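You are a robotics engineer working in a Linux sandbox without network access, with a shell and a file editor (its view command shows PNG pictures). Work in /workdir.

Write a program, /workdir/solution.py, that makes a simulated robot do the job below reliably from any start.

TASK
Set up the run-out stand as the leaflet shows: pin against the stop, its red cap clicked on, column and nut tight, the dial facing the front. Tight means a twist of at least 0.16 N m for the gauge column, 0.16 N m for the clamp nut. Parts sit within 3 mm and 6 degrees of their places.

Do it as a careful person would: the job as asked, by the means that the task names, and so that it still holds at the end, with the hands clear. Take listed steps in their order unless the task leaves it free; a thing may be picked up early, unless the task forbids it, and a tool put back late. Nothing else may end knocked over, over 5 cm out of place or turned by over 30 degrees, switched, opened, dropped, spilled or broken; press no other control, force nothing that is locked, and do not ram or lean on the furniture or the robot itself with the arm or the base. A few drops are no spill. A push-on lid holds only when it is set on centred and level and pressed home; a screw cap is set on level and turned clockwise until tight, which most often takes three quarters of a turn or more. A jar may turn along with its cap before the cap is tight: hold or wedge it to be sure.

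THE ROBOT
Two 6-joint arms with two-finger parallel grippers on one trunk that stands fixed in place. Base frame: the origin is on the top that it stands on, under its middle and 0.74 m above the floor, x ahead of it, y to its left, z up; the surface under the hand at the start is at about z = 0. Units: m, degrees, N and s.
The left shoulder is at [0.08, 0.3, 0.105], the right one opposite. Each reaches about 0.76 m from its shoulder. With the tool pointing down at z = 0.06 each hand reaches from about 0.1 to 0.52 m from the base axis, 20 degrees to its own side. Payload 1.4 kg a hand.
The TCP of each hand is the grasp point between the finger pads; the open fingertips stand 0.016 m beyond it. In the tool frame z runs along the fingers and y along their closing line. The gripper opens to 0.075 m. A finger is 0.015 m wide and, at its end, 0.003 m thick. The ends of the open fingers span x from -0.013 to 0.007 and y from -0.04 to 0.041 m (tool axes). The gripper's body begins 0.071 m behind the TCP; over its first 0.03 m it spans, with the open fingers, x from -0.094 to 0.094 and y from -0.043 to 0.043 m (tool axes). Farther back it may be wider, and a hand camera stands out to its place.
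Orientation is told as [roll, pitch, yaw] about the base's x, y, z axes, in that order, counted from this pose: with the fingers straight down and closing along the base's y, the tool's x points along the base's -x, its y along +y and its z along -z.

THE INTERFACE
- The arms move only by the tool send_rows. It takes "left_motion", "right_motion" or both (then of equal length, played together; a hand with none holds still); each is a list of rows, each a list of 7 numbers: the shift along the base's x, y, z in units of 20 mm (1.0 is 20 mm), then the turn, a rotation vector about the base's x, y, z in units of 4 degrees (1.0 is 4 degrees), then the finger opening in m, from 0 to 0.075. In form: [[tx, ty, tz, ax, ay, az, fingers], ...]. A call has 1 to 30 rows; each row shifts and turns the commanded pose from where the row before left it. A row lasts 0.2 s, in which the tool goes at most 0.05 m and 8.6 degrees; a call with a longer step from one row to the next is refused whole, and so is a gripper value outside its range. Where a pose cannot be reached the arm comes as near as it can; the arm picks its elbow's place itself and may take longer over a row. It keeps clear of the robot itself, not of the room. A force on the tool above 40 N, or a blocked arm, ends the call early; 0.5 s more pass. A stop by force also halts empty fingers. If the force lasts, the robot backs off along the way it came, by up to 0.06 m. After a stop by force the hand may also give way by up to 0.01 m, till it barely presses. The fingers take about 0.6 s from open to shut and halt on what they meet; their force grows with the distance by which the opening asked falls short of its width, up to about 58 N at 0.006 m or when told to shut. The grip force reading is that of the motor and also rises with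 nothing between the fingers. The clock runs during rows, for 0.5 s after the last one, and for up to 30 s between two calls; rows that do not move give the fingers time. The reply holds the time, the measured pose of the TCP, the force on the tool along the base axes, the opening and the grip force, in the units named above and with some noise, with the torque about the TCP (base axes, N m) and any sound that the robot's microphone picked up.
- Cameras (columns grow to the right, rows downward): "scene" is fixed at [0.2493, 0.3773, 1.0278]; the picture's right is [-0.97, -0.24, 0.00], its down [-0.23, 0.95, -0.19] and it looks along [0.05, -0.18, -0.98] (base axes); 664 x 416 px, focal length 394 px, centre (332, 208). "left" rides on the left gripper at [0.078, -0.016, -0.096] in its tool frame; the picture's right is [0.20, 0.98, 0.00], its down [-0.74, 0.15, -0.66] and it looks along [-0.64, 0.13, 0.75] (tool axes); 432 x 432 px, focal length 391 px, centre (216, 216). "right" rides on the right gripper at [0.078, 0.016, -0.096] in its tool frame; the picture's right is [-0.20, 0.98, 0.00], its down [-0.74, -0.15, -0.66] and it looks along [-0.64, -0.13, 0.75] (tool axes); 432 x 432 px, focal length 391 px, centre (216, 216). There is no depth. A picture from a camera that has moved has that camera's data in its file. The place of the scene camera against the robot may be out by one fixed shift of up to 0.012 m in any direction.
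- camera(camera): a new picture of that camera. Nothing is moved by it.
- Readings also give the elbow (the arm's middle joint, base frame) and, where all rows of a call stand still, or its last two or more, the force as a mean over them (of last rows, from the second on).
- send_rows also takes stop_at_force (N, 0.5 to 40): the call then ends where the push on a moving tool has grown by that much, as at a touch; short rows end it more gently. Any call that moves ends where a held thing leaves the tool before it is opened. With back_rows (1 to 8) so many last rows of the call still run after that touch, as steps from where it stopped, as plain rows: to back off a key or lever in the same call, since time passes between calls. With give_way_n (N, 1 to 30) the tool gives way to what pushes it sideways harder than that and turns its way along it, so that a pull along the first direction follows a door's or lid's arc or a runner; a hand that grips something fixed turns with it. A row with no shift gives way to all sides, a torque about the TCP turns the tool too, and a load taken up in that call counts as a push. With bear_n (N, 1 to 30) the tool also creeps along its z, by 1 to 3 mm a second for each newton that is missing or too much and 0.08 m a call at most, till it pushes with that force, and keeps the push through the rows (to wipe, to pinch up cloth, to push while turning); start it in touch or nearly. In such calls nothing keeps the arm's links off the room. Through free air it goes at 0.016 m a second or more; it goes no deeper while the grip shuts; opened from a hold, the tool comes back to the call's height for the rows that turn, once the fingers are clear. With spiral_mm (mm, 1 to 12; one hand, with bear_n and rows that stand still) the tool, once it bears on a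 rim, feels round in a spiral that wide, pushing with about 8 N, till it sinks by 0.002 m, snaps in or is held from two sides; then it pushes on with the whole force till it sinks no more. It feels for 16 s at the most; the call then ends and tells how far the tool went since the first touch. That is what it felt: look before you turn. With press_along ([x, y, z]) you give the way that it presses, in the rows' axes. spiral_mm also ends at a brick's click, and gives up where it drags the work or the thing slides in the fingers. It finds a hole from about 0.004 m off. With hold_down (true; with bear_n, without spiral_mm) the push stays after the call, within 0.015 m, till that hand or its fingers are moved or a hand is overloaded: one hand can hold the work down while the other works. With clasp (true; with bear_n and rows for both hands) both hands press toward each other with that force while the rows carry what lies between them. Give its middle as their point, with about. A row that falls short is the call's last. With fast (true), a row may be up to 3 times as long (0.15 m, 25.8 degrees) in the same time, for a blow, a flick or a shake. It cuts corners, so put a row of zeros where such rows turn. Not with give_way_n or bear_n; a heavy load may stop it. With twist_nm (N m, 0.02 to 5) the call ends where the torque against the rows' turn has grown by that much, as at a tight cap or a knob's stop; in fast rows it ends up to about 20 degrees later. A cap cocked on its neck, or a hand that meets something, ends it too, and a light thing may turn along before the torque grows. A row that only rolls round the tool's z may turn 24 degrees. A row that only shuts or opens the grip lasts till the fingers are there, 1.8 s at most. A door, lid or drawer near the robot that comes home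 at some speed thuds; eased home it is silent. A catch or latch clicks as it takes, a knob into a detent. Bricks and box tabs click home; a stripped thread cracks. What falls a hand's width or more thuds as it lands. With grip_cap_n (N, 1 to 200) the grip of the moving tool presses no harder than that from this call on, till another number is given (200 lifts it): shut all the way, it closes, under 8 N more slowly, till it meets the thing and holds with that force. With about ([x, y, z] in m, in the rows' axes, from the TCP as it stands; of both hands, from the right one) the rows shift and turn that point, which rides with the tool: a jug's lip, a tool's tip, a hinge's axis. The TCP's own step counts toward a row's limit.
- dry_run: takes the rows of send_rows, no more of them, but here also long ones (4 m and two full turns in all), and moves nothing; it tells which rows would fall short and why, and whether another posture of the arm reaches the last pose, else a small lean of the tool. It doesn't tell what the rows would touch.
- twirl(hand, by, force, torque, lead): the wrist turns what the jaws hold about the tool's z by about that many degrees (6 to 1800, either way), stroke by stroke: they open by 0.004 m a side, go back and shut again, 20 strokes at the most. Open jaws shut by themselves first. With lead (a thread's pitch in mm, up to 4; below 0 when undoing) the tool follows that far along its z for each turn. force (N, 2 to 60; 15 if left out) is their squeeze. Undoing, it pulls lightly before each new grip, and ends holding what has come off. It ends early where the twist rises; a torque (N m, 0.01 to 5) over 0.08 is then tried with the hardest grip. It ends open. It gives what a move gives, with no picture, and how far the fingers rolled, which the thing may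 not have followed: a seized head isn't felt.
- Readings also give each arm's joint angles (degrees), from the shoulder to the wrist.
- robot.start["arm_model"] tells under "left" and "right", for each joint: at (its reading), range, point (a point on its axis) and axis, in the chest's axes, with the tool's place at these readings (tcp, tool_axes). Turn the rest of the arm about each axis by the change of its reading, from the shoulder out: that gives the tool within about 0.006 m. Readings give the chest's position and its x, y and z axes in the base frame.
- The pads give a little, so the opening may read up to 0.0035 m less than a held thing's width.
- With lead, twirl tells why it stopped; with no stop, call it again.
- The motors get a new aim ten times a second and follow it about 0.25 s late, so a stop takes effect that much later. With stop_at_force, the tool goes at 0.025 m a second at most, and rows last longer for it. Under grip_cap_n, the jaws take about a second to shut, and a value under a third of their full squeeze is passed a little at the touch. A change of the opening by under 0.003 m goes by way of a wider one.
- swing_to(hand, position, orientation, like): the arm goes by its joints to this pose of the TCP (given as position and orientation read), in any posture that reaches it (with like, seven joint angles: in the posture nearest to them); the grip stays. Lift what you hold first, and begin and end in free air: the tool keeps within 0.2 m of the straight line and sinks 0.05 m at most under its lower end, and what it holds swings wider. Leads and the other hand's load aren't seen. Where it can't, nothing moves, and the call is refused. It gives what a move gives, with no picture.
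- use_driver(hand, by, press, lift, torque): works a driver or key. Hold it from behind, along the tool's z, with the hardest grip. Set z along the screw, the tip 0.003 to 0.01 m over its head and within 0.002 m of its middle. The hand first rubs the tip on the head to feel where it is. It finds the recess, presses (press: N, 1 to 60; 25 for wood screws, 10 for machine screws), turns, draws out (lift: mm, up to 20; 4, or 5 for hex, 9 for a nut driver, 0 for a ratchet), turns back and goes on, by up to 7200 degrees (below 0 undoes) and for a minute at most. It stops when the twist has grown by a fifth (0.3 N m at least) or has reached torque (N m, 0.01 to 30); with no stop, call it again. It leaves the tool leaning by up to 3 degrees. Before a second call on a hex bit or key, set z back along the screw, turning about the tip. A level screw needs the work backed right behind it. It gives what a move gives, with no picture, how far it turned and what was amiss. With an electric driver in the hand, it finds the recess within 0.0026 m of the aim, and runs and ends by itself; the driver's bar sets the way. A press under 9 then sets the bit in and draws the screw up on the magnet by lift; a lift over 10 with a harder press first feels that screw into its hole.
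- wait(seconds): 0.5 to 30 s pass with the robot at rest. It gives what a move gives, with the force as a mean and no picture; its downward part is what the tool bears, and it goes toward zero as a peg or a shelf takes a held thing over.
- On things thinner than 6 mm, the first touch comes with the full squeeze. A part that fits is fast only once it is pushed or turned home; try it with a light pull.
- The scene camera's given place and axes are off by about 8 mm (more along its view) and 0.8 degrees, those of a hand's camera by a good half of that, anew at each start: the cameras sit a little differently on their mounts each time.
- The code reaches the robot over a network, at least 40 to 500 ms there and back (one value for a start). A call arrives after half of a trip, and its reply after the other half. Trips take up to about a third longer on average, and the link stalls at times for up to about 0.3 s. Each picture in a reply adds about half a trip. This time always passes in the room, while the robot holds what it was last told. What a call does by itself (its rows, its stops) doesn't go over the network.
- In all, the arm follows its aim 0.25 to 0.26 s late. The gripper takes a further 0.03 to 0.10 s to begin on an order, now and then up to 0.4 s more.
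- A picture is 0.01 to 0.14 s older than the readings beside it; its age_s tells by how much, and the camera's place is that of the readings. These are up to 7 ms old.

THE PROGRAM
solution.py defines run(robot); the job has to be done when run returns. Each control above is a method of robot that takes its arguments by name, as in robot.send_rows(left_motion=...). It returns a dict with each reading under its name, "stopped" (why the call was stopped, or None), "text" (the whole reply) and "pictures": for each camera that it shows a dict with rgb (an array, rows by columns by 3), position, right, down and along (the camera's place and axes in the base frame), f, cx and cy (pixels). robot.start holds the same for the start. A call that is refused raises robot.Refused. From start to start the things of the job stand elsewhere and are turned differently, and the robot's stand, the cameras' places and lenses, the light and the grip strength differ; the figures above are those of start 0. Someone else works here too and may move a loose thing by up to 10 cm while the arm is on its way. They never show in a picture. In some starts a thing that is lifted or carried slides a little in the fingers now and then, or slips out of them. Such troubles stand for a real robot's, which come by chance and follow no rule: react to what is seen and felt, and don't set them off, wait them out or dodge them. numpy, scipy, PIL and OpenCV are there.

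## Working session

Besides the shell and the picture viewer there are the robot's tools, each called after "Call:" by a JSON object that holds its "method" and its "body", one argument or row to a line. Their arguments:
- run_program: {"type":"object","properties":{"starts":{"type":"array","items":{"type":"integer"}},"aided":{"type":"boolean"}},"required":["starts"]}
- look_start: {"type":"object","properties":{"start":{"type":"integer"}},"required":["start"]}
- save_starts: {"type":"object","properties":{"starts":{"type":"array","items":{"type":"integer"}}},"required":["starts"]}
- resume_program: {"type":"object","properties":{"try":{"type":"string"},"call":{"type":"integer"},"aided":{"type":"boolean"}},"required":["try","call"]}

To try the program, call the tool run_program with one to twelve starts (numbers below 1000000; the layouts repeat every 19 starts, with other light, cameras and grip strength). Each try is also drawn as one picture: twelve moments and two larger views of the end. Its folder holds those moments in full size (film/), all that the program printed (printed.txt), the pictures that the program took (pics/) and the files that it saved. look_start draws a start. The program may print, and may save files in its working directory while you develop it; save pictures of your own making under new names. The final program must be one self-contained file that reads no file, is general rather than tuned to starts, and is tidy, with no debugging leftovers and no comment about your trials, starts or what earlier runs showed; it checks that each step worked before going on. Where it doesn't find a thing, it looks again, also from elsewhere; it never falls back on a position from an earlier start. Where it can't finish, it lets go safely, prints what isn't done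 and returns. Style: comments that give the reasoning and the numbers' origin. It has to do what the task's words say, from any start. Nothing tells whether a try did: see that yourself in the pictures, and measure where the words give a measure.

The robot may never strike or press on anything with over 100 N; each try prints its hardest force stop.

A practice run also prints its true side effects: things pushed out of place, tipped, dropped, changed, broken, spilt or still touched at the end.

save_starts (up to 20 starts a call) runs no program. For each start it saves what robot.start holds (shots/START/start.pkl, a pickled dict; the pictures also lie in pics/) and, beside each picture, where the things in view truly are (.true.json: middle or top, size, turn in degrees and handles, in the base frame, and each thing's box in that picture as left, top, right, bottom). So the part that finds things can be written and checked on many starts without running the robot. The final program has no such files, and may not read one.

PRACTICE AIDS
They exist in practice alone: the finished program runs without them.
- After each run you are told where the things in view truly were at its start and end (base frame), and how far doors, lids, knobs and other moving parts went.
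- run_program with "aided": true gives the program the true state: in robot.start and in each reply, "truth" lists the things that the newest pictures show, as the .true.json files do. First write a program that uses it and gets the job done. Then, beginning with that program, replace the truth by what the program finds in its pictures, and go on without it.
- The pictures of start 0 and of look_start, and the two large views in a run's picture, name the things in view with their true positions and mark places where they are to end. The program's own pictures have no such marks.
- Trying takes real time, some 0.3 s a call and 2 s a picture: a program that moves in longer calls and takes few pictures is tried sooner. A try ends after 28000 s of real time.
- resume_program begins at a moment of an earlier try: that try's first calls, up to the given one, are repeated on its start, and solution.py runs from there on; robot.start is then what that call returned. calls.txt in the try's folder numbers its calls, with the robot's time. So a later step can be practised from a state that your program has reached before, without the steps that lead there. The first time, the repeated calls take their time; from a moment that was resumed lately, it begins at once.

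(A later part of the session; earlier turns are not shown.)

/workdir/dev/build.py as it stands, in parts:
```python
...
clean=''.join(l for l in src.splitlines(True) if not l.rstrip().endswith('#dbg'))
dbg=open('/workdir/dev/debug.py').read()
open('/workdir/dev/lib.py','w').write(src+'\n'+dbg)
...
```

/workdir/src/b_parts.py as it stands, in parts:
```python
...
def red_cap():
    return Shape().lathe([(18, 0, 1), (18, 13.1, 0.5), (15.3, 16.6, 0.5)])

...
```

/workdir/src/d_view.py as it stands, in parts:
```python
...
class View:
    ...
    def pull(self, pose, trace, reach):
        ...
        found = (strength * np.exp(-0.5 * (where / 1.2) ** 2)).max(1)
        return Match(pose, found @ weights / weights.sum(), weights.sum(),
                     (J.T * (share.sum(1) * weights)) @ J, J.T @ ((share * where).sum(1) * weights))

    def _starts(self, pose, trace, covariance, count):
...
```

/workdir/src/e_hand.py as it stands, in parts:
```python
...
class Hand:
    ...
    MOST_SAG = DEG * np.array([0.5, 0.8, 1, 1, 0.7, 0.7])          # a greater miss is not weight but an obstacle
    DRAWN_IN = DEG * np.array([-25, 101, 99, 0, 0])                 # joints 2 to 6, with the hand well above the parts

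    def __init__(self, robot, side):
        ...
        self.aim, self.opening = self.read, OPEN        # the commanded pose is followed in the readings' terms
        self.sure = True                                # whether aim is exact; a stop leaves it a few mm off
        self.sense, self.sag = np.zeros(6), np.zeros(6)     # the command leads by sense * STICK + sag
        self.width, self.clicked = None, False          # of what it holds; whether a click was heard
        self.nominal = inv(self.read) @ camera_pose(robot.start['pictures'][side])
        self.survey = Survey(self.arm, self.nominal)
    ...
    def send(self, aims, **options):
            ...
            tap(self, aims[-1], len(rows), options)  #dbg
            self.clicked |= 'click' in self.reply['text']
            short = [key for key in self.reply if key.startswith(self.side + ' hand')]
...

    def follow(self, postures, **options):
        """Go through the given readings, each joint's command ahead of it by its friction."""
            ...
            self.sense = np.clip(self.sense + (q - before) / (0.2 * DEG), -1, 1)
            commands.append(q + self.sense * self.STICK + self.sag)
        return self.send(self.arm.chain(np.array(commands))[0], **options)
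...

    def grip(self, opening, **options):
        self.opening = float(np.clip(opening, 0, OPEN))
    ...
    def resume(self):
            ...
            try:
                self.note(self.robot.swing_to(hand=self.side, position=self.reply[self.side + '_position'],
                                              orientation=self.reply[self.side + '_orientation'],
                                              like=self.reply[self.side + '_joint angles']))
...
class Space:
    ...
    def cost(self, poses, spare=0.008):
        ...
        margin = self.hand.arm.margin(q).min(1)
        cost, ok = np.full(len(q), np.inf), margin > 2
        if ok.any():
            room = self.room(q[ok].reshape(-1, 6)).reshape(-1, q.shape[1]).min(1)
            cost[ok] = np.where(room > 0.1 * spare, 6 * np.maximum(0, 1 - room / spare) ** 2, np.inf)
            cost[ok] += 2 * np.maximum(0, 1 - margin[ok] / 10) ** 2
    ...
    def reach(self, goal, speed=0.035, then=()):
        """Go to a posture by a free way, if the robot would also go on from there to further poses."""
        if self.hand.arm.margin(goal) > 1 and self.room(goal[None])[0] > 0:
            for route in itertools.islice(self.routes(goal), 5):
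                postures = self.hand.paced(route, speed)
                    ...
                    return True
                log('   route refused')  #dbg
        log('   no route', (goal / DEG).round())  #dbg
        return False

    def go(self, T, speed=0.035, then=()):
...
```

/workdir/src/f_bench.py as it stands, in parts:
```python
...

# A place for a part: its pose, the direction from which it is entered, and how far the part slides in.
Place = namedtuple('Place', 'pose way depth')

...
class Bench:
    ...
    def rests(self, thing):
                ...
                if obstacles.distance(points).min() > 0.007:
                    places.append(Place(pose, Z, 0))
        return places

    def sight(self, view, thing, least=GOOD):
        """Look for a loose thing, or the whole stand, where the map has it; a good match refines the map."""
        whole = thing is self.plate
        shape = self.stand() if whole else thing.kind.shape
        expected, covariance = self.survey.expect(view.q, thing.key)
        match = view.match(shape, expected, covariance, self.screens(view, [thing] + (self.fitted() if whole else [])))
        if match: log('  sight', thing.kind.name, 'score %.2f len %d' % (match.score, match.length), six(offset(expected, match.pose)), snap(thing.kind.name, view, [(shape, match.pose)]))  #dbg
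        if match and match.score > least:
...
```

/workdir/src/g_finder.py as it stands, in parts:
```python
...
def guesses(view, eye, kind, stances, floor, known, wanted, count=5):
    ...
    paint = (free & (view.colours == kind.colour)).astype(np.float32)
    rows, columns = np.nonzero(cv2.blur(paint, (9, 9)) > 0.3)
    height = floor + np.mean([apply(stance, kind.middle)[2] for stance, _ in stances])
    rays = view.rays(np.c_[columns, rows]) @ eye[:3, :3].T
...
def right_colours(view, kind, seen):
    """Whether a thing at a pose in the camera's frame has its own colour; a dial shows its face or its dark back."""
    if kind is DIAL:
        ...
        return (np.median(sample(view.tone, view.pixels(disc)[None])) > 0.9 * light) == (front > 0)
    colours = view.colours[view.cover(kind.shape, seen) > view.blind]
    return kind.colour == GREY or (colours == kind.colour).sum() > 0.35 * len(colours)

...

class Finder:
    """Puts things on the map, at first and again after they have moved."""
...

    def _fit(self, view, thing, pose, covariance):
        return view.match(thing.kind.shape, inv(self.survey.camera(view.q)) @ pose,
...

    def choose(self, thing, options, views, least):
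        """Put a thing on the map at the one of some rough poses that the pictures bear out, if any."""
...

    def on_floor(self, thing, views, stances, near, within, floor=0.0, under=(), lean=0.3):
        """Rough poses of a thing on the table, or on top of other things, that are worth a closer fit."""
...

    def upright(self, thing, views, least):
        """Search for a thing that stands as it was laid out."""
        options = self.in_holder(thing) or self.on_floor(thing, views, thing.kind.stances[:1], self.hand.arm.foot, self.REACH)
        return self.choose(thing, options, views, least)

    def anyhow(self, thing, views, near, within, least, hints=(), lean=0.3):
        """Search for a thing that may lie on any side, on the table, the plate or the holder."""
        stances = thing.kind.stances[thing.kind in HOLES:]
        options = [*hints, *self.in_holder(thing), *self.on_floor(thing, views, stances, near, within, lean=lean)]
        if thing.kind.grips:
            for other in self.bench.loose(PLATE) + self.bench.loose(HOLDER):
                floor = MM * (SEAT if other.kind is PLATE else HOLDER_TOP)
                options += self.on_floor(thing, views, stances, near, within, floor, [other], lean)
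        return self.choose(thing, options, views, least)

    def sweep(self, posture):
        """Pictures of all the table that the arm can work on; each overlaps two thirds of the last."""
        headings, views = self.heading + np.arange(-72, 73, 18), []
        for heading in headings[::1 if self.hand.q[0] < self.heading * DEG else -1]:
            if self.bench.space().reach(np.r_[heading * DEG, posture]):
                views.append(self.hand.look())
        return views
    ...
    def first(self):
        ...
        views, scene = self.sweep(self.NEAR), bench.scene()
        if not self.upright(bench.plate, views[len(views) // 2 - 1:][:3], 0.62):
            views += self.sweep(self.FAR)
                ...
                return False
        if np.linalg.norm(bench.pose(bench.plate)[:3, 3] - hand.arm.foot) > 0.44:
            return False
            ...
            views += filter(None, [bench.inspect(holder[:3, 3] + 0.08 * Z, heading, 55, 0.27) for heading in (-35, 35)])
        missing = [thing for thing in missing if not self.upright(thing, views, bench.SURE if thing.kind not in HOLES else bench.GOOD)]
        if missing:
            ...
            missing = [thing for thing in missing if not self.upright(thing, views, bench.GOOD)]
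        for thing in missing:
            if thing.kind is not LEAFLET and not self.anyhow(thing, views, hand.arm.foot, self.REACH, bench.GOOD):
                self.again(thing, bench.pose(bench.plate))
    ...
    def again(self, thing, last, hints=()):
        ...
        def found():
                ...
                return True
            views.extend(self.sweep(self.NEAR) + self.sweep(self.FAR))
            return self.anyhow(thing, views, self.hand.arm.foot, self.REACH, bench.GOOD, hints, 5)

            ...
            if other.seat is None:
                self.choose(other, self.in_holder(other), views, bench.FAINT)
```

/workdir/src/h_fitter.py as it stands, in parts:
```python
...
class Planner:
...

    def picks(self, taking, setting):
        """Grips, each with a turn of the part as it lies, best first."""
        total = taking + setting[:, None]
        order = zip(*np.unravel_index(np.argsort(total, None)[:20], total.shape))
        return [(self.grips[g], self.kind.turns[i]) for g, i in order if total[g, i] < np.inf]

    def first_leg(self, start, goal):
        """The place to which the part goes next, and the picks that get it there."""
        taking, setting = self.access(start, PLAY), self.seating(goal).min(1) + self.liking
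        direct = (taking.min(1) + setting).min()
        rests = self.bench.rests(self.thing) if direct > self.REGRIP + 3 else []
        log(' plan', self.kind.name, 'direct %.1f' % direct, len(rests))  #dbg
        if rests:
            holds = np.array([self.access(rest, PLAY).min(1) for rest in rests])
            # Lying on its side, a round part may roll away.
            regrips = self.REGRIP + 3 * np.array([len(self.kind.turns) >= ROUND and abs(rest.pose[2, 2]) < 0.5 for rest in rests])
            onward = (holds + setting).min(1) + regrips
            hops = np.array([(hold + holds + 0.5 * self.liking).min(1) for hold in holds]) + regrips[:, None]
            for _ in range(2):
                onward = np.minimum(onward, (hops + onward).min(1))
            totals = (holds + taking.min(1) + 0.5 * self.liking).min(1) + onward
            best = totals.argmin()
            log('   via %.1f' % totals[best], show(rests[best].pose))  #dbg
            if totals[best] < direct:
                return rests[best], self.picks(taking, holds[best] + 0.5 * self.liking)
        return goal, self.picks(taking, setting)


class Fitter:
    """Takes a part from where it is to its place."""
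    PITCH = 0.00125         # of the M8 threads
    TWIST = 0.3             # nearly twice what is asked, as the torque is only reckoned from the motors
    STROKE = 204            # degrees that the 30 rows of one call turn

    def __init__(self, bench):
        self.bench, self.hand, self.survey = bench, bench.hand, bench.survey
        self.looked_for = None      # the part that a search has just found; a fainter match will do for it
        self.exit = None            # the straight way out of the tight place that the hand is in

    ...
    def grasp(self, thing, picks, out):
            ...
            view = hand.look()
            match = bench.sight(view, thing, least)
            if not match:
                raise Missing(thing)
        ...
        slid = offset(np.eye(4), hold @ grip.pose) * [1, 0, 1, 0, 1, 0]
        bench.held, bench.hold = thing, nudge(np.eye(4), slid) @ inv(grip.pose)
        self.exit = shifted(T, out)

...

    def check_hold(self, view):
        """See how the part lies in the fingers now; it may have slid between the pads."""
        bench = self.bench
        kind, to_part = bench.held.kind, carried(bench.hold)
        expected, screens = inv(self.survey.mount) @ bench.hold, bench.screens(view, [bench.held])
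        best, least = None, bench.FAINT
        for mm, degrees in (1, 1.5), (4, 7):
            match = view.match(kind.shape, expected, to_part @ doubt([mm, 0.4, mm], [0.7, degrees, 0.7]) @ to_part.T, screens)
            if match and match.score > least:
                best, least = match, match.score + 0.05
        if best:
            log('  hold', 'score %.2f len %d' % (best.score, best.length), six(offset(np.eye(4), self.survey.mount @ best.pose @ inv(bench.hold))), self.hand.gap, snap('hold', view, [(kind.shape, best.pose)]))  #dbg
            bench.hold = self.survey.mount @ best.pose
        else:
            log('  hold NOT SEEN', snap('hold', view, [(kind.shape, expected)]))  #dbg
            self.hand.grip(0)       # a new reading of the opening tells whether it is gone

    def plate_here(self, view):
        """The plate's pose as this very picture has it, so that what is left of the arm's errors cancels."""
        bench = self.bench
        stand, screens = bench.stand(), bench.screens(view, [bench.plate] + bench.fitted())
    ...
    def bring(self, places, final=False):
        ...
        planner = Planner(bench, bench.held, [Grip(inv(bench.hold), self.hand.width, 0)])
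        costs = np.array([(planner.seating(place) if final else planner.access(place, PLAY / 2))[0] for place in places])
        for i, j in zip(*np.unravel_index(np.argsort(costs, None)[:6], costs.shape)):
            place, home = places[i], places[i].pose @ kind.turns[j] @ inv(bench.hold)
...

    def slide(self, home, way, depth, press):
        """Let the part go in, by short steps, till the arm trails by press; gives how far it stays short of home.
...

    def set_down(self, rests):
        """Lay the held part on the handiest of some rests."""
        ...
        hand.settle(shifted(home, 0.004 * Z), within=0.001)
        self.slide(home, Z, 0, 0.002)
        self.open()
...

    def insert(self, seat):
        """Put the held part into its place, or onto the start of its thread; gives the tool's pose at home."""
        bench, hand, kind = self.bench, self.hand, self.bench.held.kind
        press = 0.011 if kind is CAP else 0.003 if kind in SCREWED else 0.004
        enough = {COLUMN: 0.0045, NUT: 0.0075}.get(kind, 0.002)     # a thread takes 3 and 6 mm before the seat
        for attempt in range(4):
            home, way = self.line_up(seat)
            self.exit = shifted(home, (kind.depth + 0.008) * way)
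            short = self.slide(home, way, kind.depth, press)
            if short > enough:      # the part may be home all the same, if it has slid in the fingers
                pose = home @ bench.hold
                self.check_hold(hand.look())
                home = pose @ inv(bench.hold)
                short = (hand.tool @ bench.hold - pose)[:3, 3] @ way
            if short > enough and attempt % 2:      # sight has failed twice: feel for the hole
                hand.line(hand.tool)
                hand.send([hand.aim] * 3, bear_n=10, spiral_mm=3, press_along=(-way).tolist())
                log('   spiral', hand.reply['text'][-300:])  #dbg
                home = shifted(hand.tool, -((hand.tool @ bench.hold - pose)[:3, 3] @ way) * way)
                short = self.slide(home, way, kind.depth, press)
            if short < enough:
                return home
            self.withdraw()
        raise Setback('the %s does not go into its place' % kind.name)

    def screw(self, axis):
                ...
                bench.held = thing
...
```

```bash
cd /workdir && cat > dev/ed.py <<'E'
def sub(f,*pairs):
    p='/workdir/src/'+f;s=open(p).read()
    for a,b in zip(pairs[::2],pairs[1::2]):
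        assert s.count(a)==1,(f,s.count(a),a[:70])
        s=s.replace(a,b)
    open(p,'w').write(s)
def cut(f,start,end,new):
    p='/workdir/src/'+f;s=open(p).read()
    assert s.count(start)==1,(f,s.count(start),start)
    i=s.index(start);j=s.index(end,i+1) if end else len(s)
    open(p,'w').write(s[:i]+new+s[j:])
E
cat > /tmp/e1.py <<'E'
import sys;sys.path.insert(0,'/workdir/dev')
from ed import *
sub('b_parts.py','''(15.3, 16.6, 0.5)])''','''(15.3, 16.6, 0.5)]).ring((0, 0, 0), 5.2, weight=0.7)''')
sub('d_view.py','''        return Match(pose, found @ weights / weights.sum(), weights.sum(),
                     (J.T * (share.sum(1) * weights)) @ J, J.T @ ((share * where).sum(1) * weights))
''','''        H, b = (J.T * (share.sum(1) * weights)) @ J, J.T @ ((share * where).sum(1) * weights)
        # Glints and blur make a body look up to 0.3 mm larger or smaller, which must not pass for its distance.
        away = np.r_[apply(pose, points).mean(0) @ pose[:3, :3], 0, 0, 0]
        size = np.sqrt(((J @ away) ** 2).mean()) * np.linalg.norm(away) / self.f
        away *= 0.3 * MM / max(size, 0.002)
        lean = H @ away / (1 + away @ H @ away)
        return Match(pose, found @ weights / weights.sum(), weights.sum(), H - np.outer(lean, H @ away), b - lean * (away @ b))

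    def apart(self, shape, A, B):
        """How far the edges of a shape at one pose look from those at another, in metres across the line of sight."""
        points, normals, _ = self.silhouette(shape, B)
        a, b = apply(A, points), apply(B, points)
        return np.percentile(abs(((self.pixels(a) - self.pixels(b)) * normals).sum(1)) * b[:, 2] / self.f, 90)
''')
sub('e_hand.py','''    DRAWN_IN =''','''    GIVE = 1 / np.array([220, 450, 400, 28, 20, 19])                # radians for each N m, from presses on the work
    DRAWN_IN =''',
'''        self.width, self.clicked = None, False          # of what it holds; whether a click was heard
''','''        self.width, self.snapped = None, False          # of what it holds; whether a snap was heard
        self.barred = []                                # postures that it has found no way to
''',
'''self.clicked |= 'click' in self.reply['text']''','''self.snapped |= any(sound in str(self.reply.get('heard')) for sound in ('snap', 'click'))''',
'''    def follow(self, postures, **options):''','''    def follow(self, postures, lead=0, **options):''',
'''self.sense * self.STICK + self.sag)''','''self.sense * self.STICK + self.sag + lead)''',
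'''    def grip(self, opening''','''    def press(self, T, point, force):
        """At a true pose, push with a point of the tool: each joint's command leads by what that force bends it.

        The wrist is ten times softer than the arm, so a command that merely lay beyond the work would push askew.
        """
        q = self.survey.motor_joints(T)
        _, axes, joints = self.arm.chain(self.survey.true_joints(q))
        if np.isnan(q).any():
            raise Setback('the way leads out of reach')
        self.must([q, q], lead=self.GIVE * (np.cross(axes, apply(T, point) - joints) @ force))

    def grip(self, opening''',
'''            try:
                self.note(self.robot.swing_to(''','''            read = self.read
            try:
                self.note(self.robot.swing_to(''',
'''                return
            self.sure = True''','''                log('   resume refused')  #dbg
                return
            self.aim, self.sure, self.sense = read, True, np.zeros(6)''',
'''        cost, ok = np.full(len(q), np.inf), margin > 2
''','''        cost, ok = np.full(len(q), np.inf), margin > 2
        for barred in self.hand.barred:
            ok &= np.linalg.norm((q - barred) * self.TRAVEL, axis=2).min(1) > 0.025
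''',
'''                log('   route refused')  #dbg
        log('   no route', (goal / DEG).round())  #dbg
''','''        log('   no route', (goal / DEG).round())  #dbg
        self.hand.barred.append(goal)
''',
'''        if self.hand.arm.margin(goal) > 1 and self.room(goal[None])[0] > 0:
''','''        if not self.hand.arm.margin(goal) > 1:
            return False
        if self.room(goal[None])[0] > 0:
''')
sub('f_bench.py','''# A place for a part: its pose, the direction from which it is entered, and how far the part slides in.
Place = namedtuple('Place', 'pose way depth')''','''# A place for a part: its pose, the direction from which it is entered, how far the part slides in,
# and how much it is disliked.
Place = namedtuple('Place', 'pose way depth cost', defaults=[Z, 0, 0])''',
'''                    places.append(Place(pose, Z, 0))''','''                    rolls = len(kind.turns) >= ROUND and abs(stance[2, 2]) < 0.5
                    places.append(Place(pose, cost=9 * rolls))''',
'''    def sight(self, view, thing, least=GOOD):
        """Look for a loose thing, or the whole stand, where the map has it; a good match refines the map."""
''','''    def sight(self, view, thing, least=GOOD, off=0):
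        """Look for a loose thing, or the whole stand, where the map has it, or some mm off; a good match refines the map."""
''',
'''        match = view.match(shape, expected, covariance, self.screens(view, [thing] + (self.fitted() if whole else [])))
''','''        spread = in_axes(doubt([off, off, 0.4 * off], [0.1 * off, 0.1 * off, 0.5 * off]), self.pose(thing)[:3, :3])
        match = view.match(shape, expected, covariance + spread, self.screens(view, [thing] + (self.fitted() if whole else [])))
''',
'''        if match and match.score > least:
''','''        if match and match.score > least:
            if off:
                self.enter(thing, self.pose(thing), spread)
''')
sub('g_finder.py','''    colours = view.colours[view.cover(kind.shape, seen) > view.blind]
''','''    if kind is CAP and abs(unit(seen[:3, 3]) @ seen[:3, 2]) > 0.5:
        open_end = seen[:3, 3] @ seen[:3, 2] > 0
        face = [(x, y, 0 if open_end else 16.6) for x, y in ((0, 0), (10, 0), (-10, 0), (0, 10), (0, -10))]
        middle, *round_it = sample(view.tone[..., 0].copy(), view.pixels(apply(seen, MM * np.array(face)))[None])[0]
        if (middle < 0.7 * np.median(round_it)) != open_end:
            return False
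    colours = view.colours[view.cover(kind.shape, seen) > view.blind]
''','''has its own colour; a dial shows its face or its dark back."""''','''has its own colour.

    A dial shows its white face or its dark back, the cap its plain top or its dark hole.
    """''',
'''    rows, columns = np.nonzero(cv2.blur(paint, (9, 9)) > 0.3)
''','''    seeds = cv2.blur(paint, (9, 9)) > 0.3
    if not floor:       # the room beyond the mat is grey too
        seeds &= cv2.blur((view.colours == MAT).astype(np.float32), (31, 31)) > 0.2
    rows, columns = np.nonzero(seeds)
''')
cut('g_finder.py','class Finder:','    def _fit(','''# belief: the share of its edge that was found, less for a part view; pairs: of views and matches, best first.
Fit = namedtuple('Fit', 'belief pose option pairs')


class Finder:
    """Puts things on the map, at first and again after they have moved."""
    REACH = 0.66        # farther from its foot the arm can take nothing up
    # Joints 2 to 6 for looking round with the hand well above the parts: by the foot, mid-table and far out.
    CLOSE, NEAR, FAR = DEG * np.array([-58, 146, 99, 0, 0]), Hand.DRAWN_IN, DEG * np.array([-5, 74, 99, 0, 0])

    def __init__(self, bench, middle):
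        self.bench, self.hand, self.survey = bench, bench.hand, bench.survey
        self.heading = bearing(middle - self.hand.arm.foot)

''')
cut('g_finder.py','    def choose(','    def on_floor(','''    def rank(self, thing, options, views):
        """The fits that the pictures bear out near some rough poses, best first."""
        kind, fits = thing.kind, []
        for pose, covariance in options:
            showing = self._best_views(views, thing, pose)
            first = showing and self._fit(showing[0], thing, pose, covariance)
            if not first or first.score < Bench.GOOD - 0.05:
                continue
            fitted = self.survey.camera(showing[0].q) @ first.pose
            if any(alike(kind, fitted, fit.pose, 0.002) for fit in fits):
                continue
            matches = [first] + [self._fit(view, thing, fitted, 0.3 * covariance) for view in showing[1:]]
            pairs = sorted([pair for pair in zip(showing, matches) if pair[1]], key=lambda pair: -pair[1].score)
            # A short piece of edge fits nearly anywhere, so it takes a good part of the whole to convince.
            found = sum(m.score * m.length * (1 if right_colours(view, kind, m.pose) else 0.6) for view, m in pairs)
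            belief = found / (sum(m.length for _, m in pairs) + 0.2 * View.silhouette(kind.shape, first.pose)[2].sum())
            fits.append(Fit(belief - 0.03 * (fitted[2, 2] < 0.9), fitted, (pose, covariance), pairs))
        fits.sort(key=lambda fit: -fit.belief)
        log(' rank', kind.name, len(views), len(options), [round(float(fit.belief), 2) for fit in fits[:4]], fits and show(fits[0].pose))  #dbg
        return [fit for fit in fits if fit.belief > Bench.GOOD - 0.05]

    def choose(self, thing, options_in, views, least):
        """Put a thing on the map where the pictures show it; options_in gives rough poses for some pictures.

        What is faint, cut off or far away may be something else, so the hand goes and takes a closer look.
        """
        def convinces(fit, least):
            return fit.belief > least and min(np.linalg.norm(match.pose[:3, 3]) for _, match in fit.pairs) < 0.47

        fits, seen = self.rank(thing, options_in(views), views), []
        best = fits[0] if fits and convinces(fits[0], 0.64) else None
        for fit in fits:
            middle = apply(fit.pose, thing.kind.middle)
            if not best and len(seen) < 3 and all(np.linalg.norm(middle - other) > 0.05 for other in seen):
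                seen.append(middle)
                close = list(filter(None, [self.bench.inspect(middle, 0, 45, 0.2 + thing.kind.radius)]))
                views += close
                closer = self.rank(thing, [fit.option] + options_in(close), close) if close else [fit]
                best = closer[0] if closer and convinces(closer[0], least) else None
        if best:
            (view, match), *others = best.pairs
            self.bench.enter(thing, *best.option)
            self.survey.add(thing.key, view.q, match)
            log('  found', thing.kind.name, snap(thing.kind.name, view, [(thing.kind.shape, match.pose)]))  #dbg
            for view, _ in others:
                self.bench.sight(view, thing)
        return bool(best)

''')
cut('g_finder.py','    def upright(','    def sweep(','''    def upright(self, thing, views, least):
        """Search for a thing that stands as it was laid out."""
        def options_in(views):
            return self.in_holder(thing) or self.on_floor(thing, views, thing.kind.stances[:1], self.hand.arm.foot, self.REACH)

        return self.choose(thing, options_in, views, least)

    def anyhow(self, thing, views, near, within, least, hints=(), lean=0.3):
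        """Search for a thing that may lie on any side, on the table, the plate or the holder."""
        stances = thing.kind.stances[thing.kind in HOLES:]

        def options_in(views):
            options = [*hints, *self.in_holder(thing), *self.on_floor(thing, views, stances, near, within, lean=lean)]
            for other in self.bench.loose(PLATE) + self.bench.loose(HOLDER) if thing.kind.grips else ():
                floor = MM * (SEAT if other.kind is PLATE else HOLDER_TOP)
                options += self.on_floor(thing, views, stances, near, within, floor, [other], lean)
            return options

        return self.choose(thing, options_in, views, least)

''')
cut('g_finder.py','''        if not self.upright(bench.plate, views[len''','''        if np.linalg.norm(bench.pose(bench.plate)[:3, 3] - hand''','''        if not self.upright(bench.plate, views[len(views) // 2 - 1:][:3], bench.SURE):
            views += self.sweep(self.FAR)
            if not self.upright(bench.plate, views, bench.SURE):
                return False
''')
cut('g_finder.py','''        missing = [thing for thing in missing if not self.upright(thing, views, bench.SURE if''','''        for thing in missing:
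''','''        missing = [thing for thing in missing if thing.kind not in HOLES or not self.upright(thing, views, bench.GOOD)]
        for posture in self.CLOSE, self.FAR:
            if missing:
                more = self.sweep(posture)
                missing = [thing for thing in missing if not self.upright(thing, more, bench.SURE)]
                views += more
        missing = [thing for thing in missing if not self.upright(thing, views, bench.GOOD)]
''')
sub('g_finder.py','''            views.extend(self.sweep(self.NEAR) + self.sweep(self.FAR))
''','''            views.extend(self.sweep(self.CLOSE) + self.sweep(self.NEAR) + self.sweep(self.FAR))
''','''self.choose(other, self.in_holder(other), views, bench.FAINT)''','''self.choose(other, lambda _, other=other: self.in_holder(other), views, bench.FAINT)''')
cut('h_fitter.py','    def picks(','class Fitter:','''    def picks(self, taking, setting):
        """Grips, each with a turn of the part as it lies, best first."""
        total = taking + setting[:, None]
        order = zip(*np.unravel_index(np.argsort(total, None)[:12], total.shape))
        return [(self.grips[g], self.kind.turns[i]) for g, i in order if total[g, i] < np.inf]

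    def rests(self, setting):
        """Rests from which the part can get to its place, each at the cost of that; also the grips' costs there."""
        rests = self.bench.rests(self.thing)
        holds = np.array([self.access(rest, PLAY).min(1) for rest in rests]).reshape(len(rests), len(self.grips))
        regrips = self.REGRIP + np.array([rest.cost for rest in rests])
        onward = (holds + setting).min(1) + regrips
        if rests:
            hops = np.array([(hold + holds + 0.5 * self.liking).min(1) for hold in holds]) + regrips[:, None]
            for _ in range(2):
                onward = np.minimum(onward, (hops + onward).min(1))
        return [rest._replace(cost=cost) for rest, cost in zip(rests, onward)], holds

    def setting(self, goal):
        return self.seating(goal).min(1) + self.liking

    def first_leg(self, start, goal):
        """The rests to choose from if the part cannot go straight to its place, and the picks that get it there."""
        taking, setting = self.access(start, PLAY), self.setting(goal)
        direct = (taking.min(1) + setting).min()
        rests, holds = self.rests(setting) if direct > self.REGRIP + 3 else ([], [])
        log(' plan', self.kind.name, 'direct %.1f' % direct, len(rests))  #dbg
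        if rests:
            holds = holds + 0.5 * self.liking + np.array([rest.cost for rest in rests])[:, None]
            log('   via %.1f' % (holds + taking.min(1)).min(), show(rests[(holds + taking.min(1)).min(1).argmin()].pose))  #dbg
            if (holds + taking.min(1)).min() < direct:
                return rests, self.picks(taking, holds.min(0))
        return [], self.picks(taking, setting)


''')
sub('h_fitter.py','''            match = bench.sight(view, thing, least)
''','''            match = bench.sight(view, thing, least) or bench.sight(view, thing, bench.SURE, 7)
''','''        bench.held, bench.hold = thing, nudge(np.eye(4), slid) @ inv(grip.pose)
''','''        bench.held = thing
        bench.hold = self.first_hold = nudge(np.eye(4), slid) @ inv(grip.pose)
''','''        self.exit = None            #''','''        self.first_hold = None      # how the part lay in the fingers as they closed, or after it last slid
        self.exit = None            #''',
'''        costs = np.array([(planner.seating(place) if final else planner.access(place, PLAY / 2))[0] for place in places])
''','''        costs = np.array([(planner.seating(place) if final else planner.access(place, PLAY / 2))[0] + place.cost for place in places])
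''')
cut('h_fitter.py','    def check_hold(','    def plate_here(','''    def check_hold(self, view):
        """See how the part lies in the fingers now; it may have slid between the pads, most likely downward."""
        bench = self.bench
        kind, to_part = bench.held.kind, carried(self.first_hold)
        expected, screens = inv(self.survey.mount) @ self.first_hold, bench.screens(view, [bench.held])
        down, best, least = np.r_[self.hand.tool[2, :3] * [MM, 0, MM], 0, 0, 0], None, bench.FAINT
        for mm, degrees, sunk in (0.8, 1.5, 1), (2.5, 7, 4):
            spread = doubt([mm, 0.4, mm], [0.7, degrees, 0.7]) + sunk ** 2 * np.outer(down, down)
            match = view.match(kind.shape, expected, to_part @ spread @ to_part.T, screens)
            if match and match.score > least:
                best, least, slid = match, match.score + 0.04, sunk > 1
        if best:
            log('  hold', 'score %.2f len %d' % (best.score, best.length), six(offset(np.eye(4), self.survey.mount @ best.pose @ inv(self.first_hold))), 'SLID' * slid, snap('hold', view, [(kind.shape, best.pose)]))  #dbg
            bench.hold = self.survey.mount @ best.pose
            self.first_hold = bench.hold if slid else self.first_hold
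        else:
            log('  hold NOT SEEN', snap('hold', view, [(kind.shape, expected)]))  #dbg
            self.hand.grip(0)       # a new reading of the opening tells whether it is gone

''')
cut('h_fitter.py','    def slide(','    def set_down(','''    def slide(self, home, way, depth=0, force=0, enough=0.001):
        """Take the part to a tool pose by short steps, till it stops following; gives how far it stays short.

        If that is more than enough, a push that grows up to the force takes it on.
        """
        hand, tip = self.hand, self.bench.hold[:3, 3]

        def short():
            return (apply(hand.tool, tip) - apply(home, tip)) @ way

        def note(tag):  #dbg
            miss = apply(hand.tool, tip) - apply(home, tip); log('     slide', tag, 'short %.1f' % (short() / MM), ((miss - way * short()) / MM).round(1), six(difference(hand.tool, home))[3:].round(1), hand.force)  #dbg
        level, push, hand.snapped = short(), 5, False
        while level > -0.002 and short() - level < 0.002:       # that much trailing is a push of 7 N at the most
            before, level = level, level - (0.005 if 0.007 < level < depth - 0.005 else 0.002)
            hand.line(shifted(home, level * way), 0.0025, shifted(home, before * way))
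            note('level %.1f' % (level / MM))  #dbg
        while push <= force and short() > enough and not hand.snapped and np.linalg.norm(hand.force) < 30:
            before = short()
            hand.press(shifted(home, before * way), tip, -push * way)
            note('push %d' % push)  #dbg
            push += 5 * (before - short() < 0.001)
        return short()

''')
sub('h_fitter.py','self.slide(home, Z, 0, 0.002)','self.slide(home, Z)')
cut('h_fitter.py','    def insert(','    def screw(','''    def insert(self, seat):
        """Put the held part into its place, or onto the start of its thread; gives the tool's pose at home."""
        bench, hand, kind = self.bench, self.hand, self.bench.held.kind
        # A thread begins up to 7 mm before the seat. The cap snaps at about 15 N; till then the arm bends.
        force, enough = (30, -0.012) if kind is CAP else (15, kind.depth + 0.001 if kind in SCREWED else 0.0015)
        for attempt in range(4):
            home, way = self.line_up(seat)
            self.exit, pose = shifted(home, (kind.depth + 0.008) * way), home @ bench.hold
            short = self.slide(home, way, kind.depth, force, enough)
            if short > enough and not hand.snapped:     # it may be home all the same, if it has slid in the fingers
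                self.check_hold(hand.look())
                short = (hand.tool @ bench.hold - pose)[:3, 3] @ way
            if short > max(enough, 0.004) and attempt % 2:      # sight has failed twice: feel for the hole
                hand.line(hand.tool)
                hand.send([hand.aim] * 3, bear_n=10, spiral_mm=3, press_along=(-way).tolist())
                home = shifted(hand.tool, -((hand.tool @ bench.hold - pose)[:3, 3] @ way) * way)
                short = self.slide(home, way, kind.depth, force, enough)
            log('  insert', kind.name, attempt, 'short %.1f' % (short / MM), hand.snapped)  #dbg
            if hand.snapped or short < enough + 0.0005:
                return pose @ inv(bench.hold)
            hand.line(hand.tool)
            self.withdraw()
        raise Setback('the %s does not go into its place' % kind.name)

''')
cut('h_fitter.py','    def measure(',None,'''    def measure(self, view, thing, seat):
        """Where on the plate a picture shows a part that should be at a seat, and how far off that looks."""
        kind = thing.kind
        plate = inv(self.survey.camera(view.q)) @ self.plate_here(view)
        spread = in_axes(doubt(1 + 2.5 * kind.way, 2), seat[:3, :3])
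        match = view.match(kind.shape, plate @ seat, spread, self.bench.screens(view, [thing]))
        if match: log('  seat', kind.name, 'score %.2f len %d' % (match.score, match.length), 'off %.1f' % (view.apart(kind.shape, plate @ seat, match.pose) / MM), six(offset(plate @ seat, match.pose)), snap('seat', view, [(kind.shape, match.pose)]))  #dbg
        if match and match.score > self.bench.GOOD:
            return inv(plate) @ match.pose, view.apart(kind.shape, plate @ seat, match.pose)
        return None, np.inf

    def confirm(self, thing, seat):
        """See that a part sits at its seat: from where the hand is and, in doubt, from either side."""
        bench, kind, found = self.bench, thing.kind, None
        for heading in None, -50, 50:
            middle = apply(bench.pose(bench.plate) @ seat, kind.middle)
            view = self.hand.look() if heading is None else bench.inspect(middle, heading, 55, 0.2)
            seen, off = self.measure(view, thing, seat) if view else (None, np.inf)
            found = found if seen is None else seen
            if off < (0.006 if kind is ARM else 0.002):     # the gauge arm's front droops till the nut clamps it
                thing.seat = seen if kind is ARM else seat
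                return
        if found is None:
            thing.seat = None
            raise Missing(thing)
        bench.enter(thing, bench.pose(bench.plate) @ found, doubt(1, 1.5))
        raise Setback('the %s does not sit right' % kind.name)

    def goal(self, kind, seat):
        plate = self.bench.pose(self.bench.plate)
        return Place(plate @ seat, plate[:3, :3] @ kind.way, kind.depth)

    def put_away(self, seat):
        """Lay the held part down where it can be taken anew."""
        thing = self.bench.held
        planner = Planner(self.bench, thing, thing.kind.grips)
        rests = planner.rests(planner.setting(self.goal(thing.kind, seat)))[0]
        self.set_down([rest._replace(cost=min(rest.cost, 50)) for rest in rests])

    def take(self, thing, goal):
        """Get a part into the hand, with a grip that serves at its place; True if it is fast on its thread already."""
        bench, hand, kind = self.bench, self.hand, thing.kind
        for _ in range(4):
            start, away = Place(bench.pose(thing), Z, bench.sunk(thing)), difference(goal.pose, bench.pose(thing))[:3]
            along = away @ goal.way
            partly_in = np.linalg.norm(away - along * goal.way) < 0.01 and -0.006 < along < goal.depth + 0.004
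            if partly_in:
                start = Place(start.pose, goal.way, goal.depth - along)
            rests, picks = Planner(bench, thing, kind.grips).first_leg(start, goal)
            self.grasp(thing, picks, (start.depth + HOVER) * start.way)
            gripped = hand.tool
            if partly_in and kind in SCREWED and self.slide(shifted(gripped, 0.008 * Z), -Z) > 0.003:       # a light pull
                hand.line(gripped)
                return True
            self.withdraw()
            self.check_hold(hand.look())
            if not rests:
                return False
            self.set_down(rests)
        raise Setback('no grip serves for the ' + kind.name)

    def fit(self, thing, seat):
        """Get a part to its seat, from wherever it lies or from the hand."""
        bench, hand, kind = self.bench, self.hand, thing.kind
        goal = self.goal(kind, seat)
        if not bench.held and self.take(thing, goal):
            self.screw(frame(about(Z, bearing(bench.pose(thing)[:3, 0])), [*bench.pose(thing)[:2, 3], goal.pose[2, 3]]))
        else:
            seat = seat @ self.bring([goal], True)[1]
            clear = 0.003 * (kind is PIN)       # the pin comes down clear of the stop, and is then slid up to it
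            home = self.insert(shifted(seat, clear * X))
            if kind in SCREWED:
                self.screw(home @ bench.hold)
            else:
                if clear:
                    along = bench.pose(bench.plate)[:3, 0]
                    self.slide(shifted(hand.tool, -clear * along), along, 0, 5, -0.006)
                self.open()
        self.withdraw()
        self.confirm(thing, seat)
''')
cut('i_job.py','    def recover(','    def finish(','''    def recover(self, trouble, seat, again):
        """Get the hand clear and the map right; where trouble comes again, the part gets a new grip."""
        bench, hand, fitter = self.bench, self.bench.hand, self.fitter
        lost, hints = getattr(trouble, 'thing', None), []
        if isinstance(trouble, Dropped):
            lost, width, hand.width = bench.held, hand.width, None
            hints = [bench.survey.poses[lost.key], bench.pose(bench.plate) @ seat]
            bench.enter(lost, bench.pose(lost), doubt(5, 5))
            bench.held = None
            hand.grip(width + PLAY / 2)
        fitter.withdraw()
        if lost:
            self.finder.again(lost, bench.pose(lost), hints)
            fitter.looked_for = lost
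        elif bench.held and again:
            fitter.put_away(seat)

    def step(self, number):
        (kind, seat), bench, trouble = STEPS[number], self.bench, None
        if number not in self.parts:
            goal = apply(bench.pose(bench.plate), seat[:3, 3])
            self.parts[number] = min(bench.loose(kind), key=lambda thing: np.linalg.norm(bench.pose(thing)[:3, 3] - goal))
        thing, bench.hand.barred = self.parts[number], []
        for attempt in range(self.TRIES):
            log('STEP', number, kind.name, trouble or '', 't=%.0f' % bench.hand.reply['time']); dump(bench, number, attempt)  #dbg
            try:
                if trouble:
                    self.recover(trouble, seat, attempt % 2 == 0)
                if thing not in bench.things:
                    raise Missing(thing)
                return self.fitter.fit(thing, seat)
            except Setback as setback:
                print('%s: %s' % (kind.name, str(setback)[:80]))
                trouble = setback
        raise Setback('gave up on the ' + kind.name)

    def check(self):
        """Look the finished stand over from both sides; gives the steps that no longer hold."""
        bench, doubtful = self.bench, dict(self.parts)
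        for heading in -45, 45:
            view = bench.inspect(apply(bench.pose(bench.plate), 0.07 * Z), heading, 50, 0.28)
            for number, thing in list(doubtful.items()) if view else ():
                if self.fitter.measure(view, thing, STEPS[number][1])[1] < 0.002:
                    del doubtful[number]
        log('doubtful', list(doubtful))  #dbg

''')
E
python /tmp/e1.py && cat >> dev/debug.py <<'E'
def dump(b,number,attempt):
    s=b.survey
    _pickle.dump(dict(side=b.hand.side,q=b.hand.q,errors=s.errors,mount=s.mount,spots=b.spots,barred=b.hand.barred,things=[(t.kind.name,b.pose(t),t.seat,t is b.held) for t in b.things]),open('state_%02d_%d.pkl'%(number,attempt),'wb'))
E
python dev/build.py && cd dev && cat > t25.py <<'E'
from t11 import *
b=world(9);h=b.hand;v=pickle.load(open('/workdir/shots/9/start.pkl','rb'))['pictures']['left']
for P in [(-25,101,99),(-58,146,99),(-50,135,99),(-45,130,110),(-50,125,120),(-40,120,120),(-5,74,99)]:
    q=np.radians([-40,*P,0,0]);C=b.survey.camera(q);out=[]
    for row in (20,140,216,370):
        d=C[:3,:3]@[0,(row-216)/391,1];p=C[:3,3]-d*C[2,3]/d[2];out.append(round(float((p-h.arm.foot)@about(Z,-40)[:,0]),2))
    print(P,'tcp',(b.survey.tool(q)[:3,3]-h.arm.foot).round(2),'cam z %.2f'%C[2,3],out,'room %.3f'%Space(h,b.body,OPEN).room(q[None])[0],h.arm.margin(q).round())
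print((h.arm.limits/DEG).round())
E
python t25.py
```

```text
(-25, 101, 99) tcp [ 0.1  -0.08  0.16] cam z 0.25 [0.13, 0.22, 0.3, 0.64] room 0.020 3.0
(-58, 146, 99) tcp [-0.02  0.02  0.02] cam z 0.12 [-0.07, -0.04, -0.01, 0.09] room -0.050 3.0
(-50, 135, 99) tcp [ 0.01 -0.01  0.06] cam z 0.16 [-0.03, 0.02, 0.06, 0.2] room -0.046 3.0
(-45, 130, 110) tcp [-0.01  0.01  0.09] cam z 0.21 [-0.07, -0.02, 0.03, 0.15] room -0.047 -8.0
(-50, 125, 120) tcp [-0.03  0.03  0.12] cam z 0.23 [-0.1, -0.03, 0.02, 0.16] room -0.036 -18.0
(-40, 120, 120) tcp [-0.02  0.02  0.14] cam z 0.26 [-0.09, -0.02, 0.03, 0.17] room -0.029 -18.0
(-5, 74, 99) tcp [ 0.18 -0.15  0.21] cam z 0.29 [0.29, 0.4, 0.52, 1.17] room 0.040 3.0
[[-173.  148.]
 [ -88.  118.]
 [ -12.  161.]
 [ -74.  102.]
 [ -88.   88.]
 [-118.  118.]]
```

```bash
cd /workdir; ls; wc -l src/*; ls runs | tail -5
```

```text
dev
pics
runs
shots
solution.py
src
start0
tmp
   255 src/a_geometry.py
   189 src/b_parts.py
   172 src/c_arm.py
   187 src/d_view.py
   340 src/e_hand.py
   155 src/f_bench.py
   340 src/g_finder.py
   410 src/h_fitter.py
   107 src/i_job.py
  2155 total
018_start1
018_start14
018_start5
018_start9
019_start1
```

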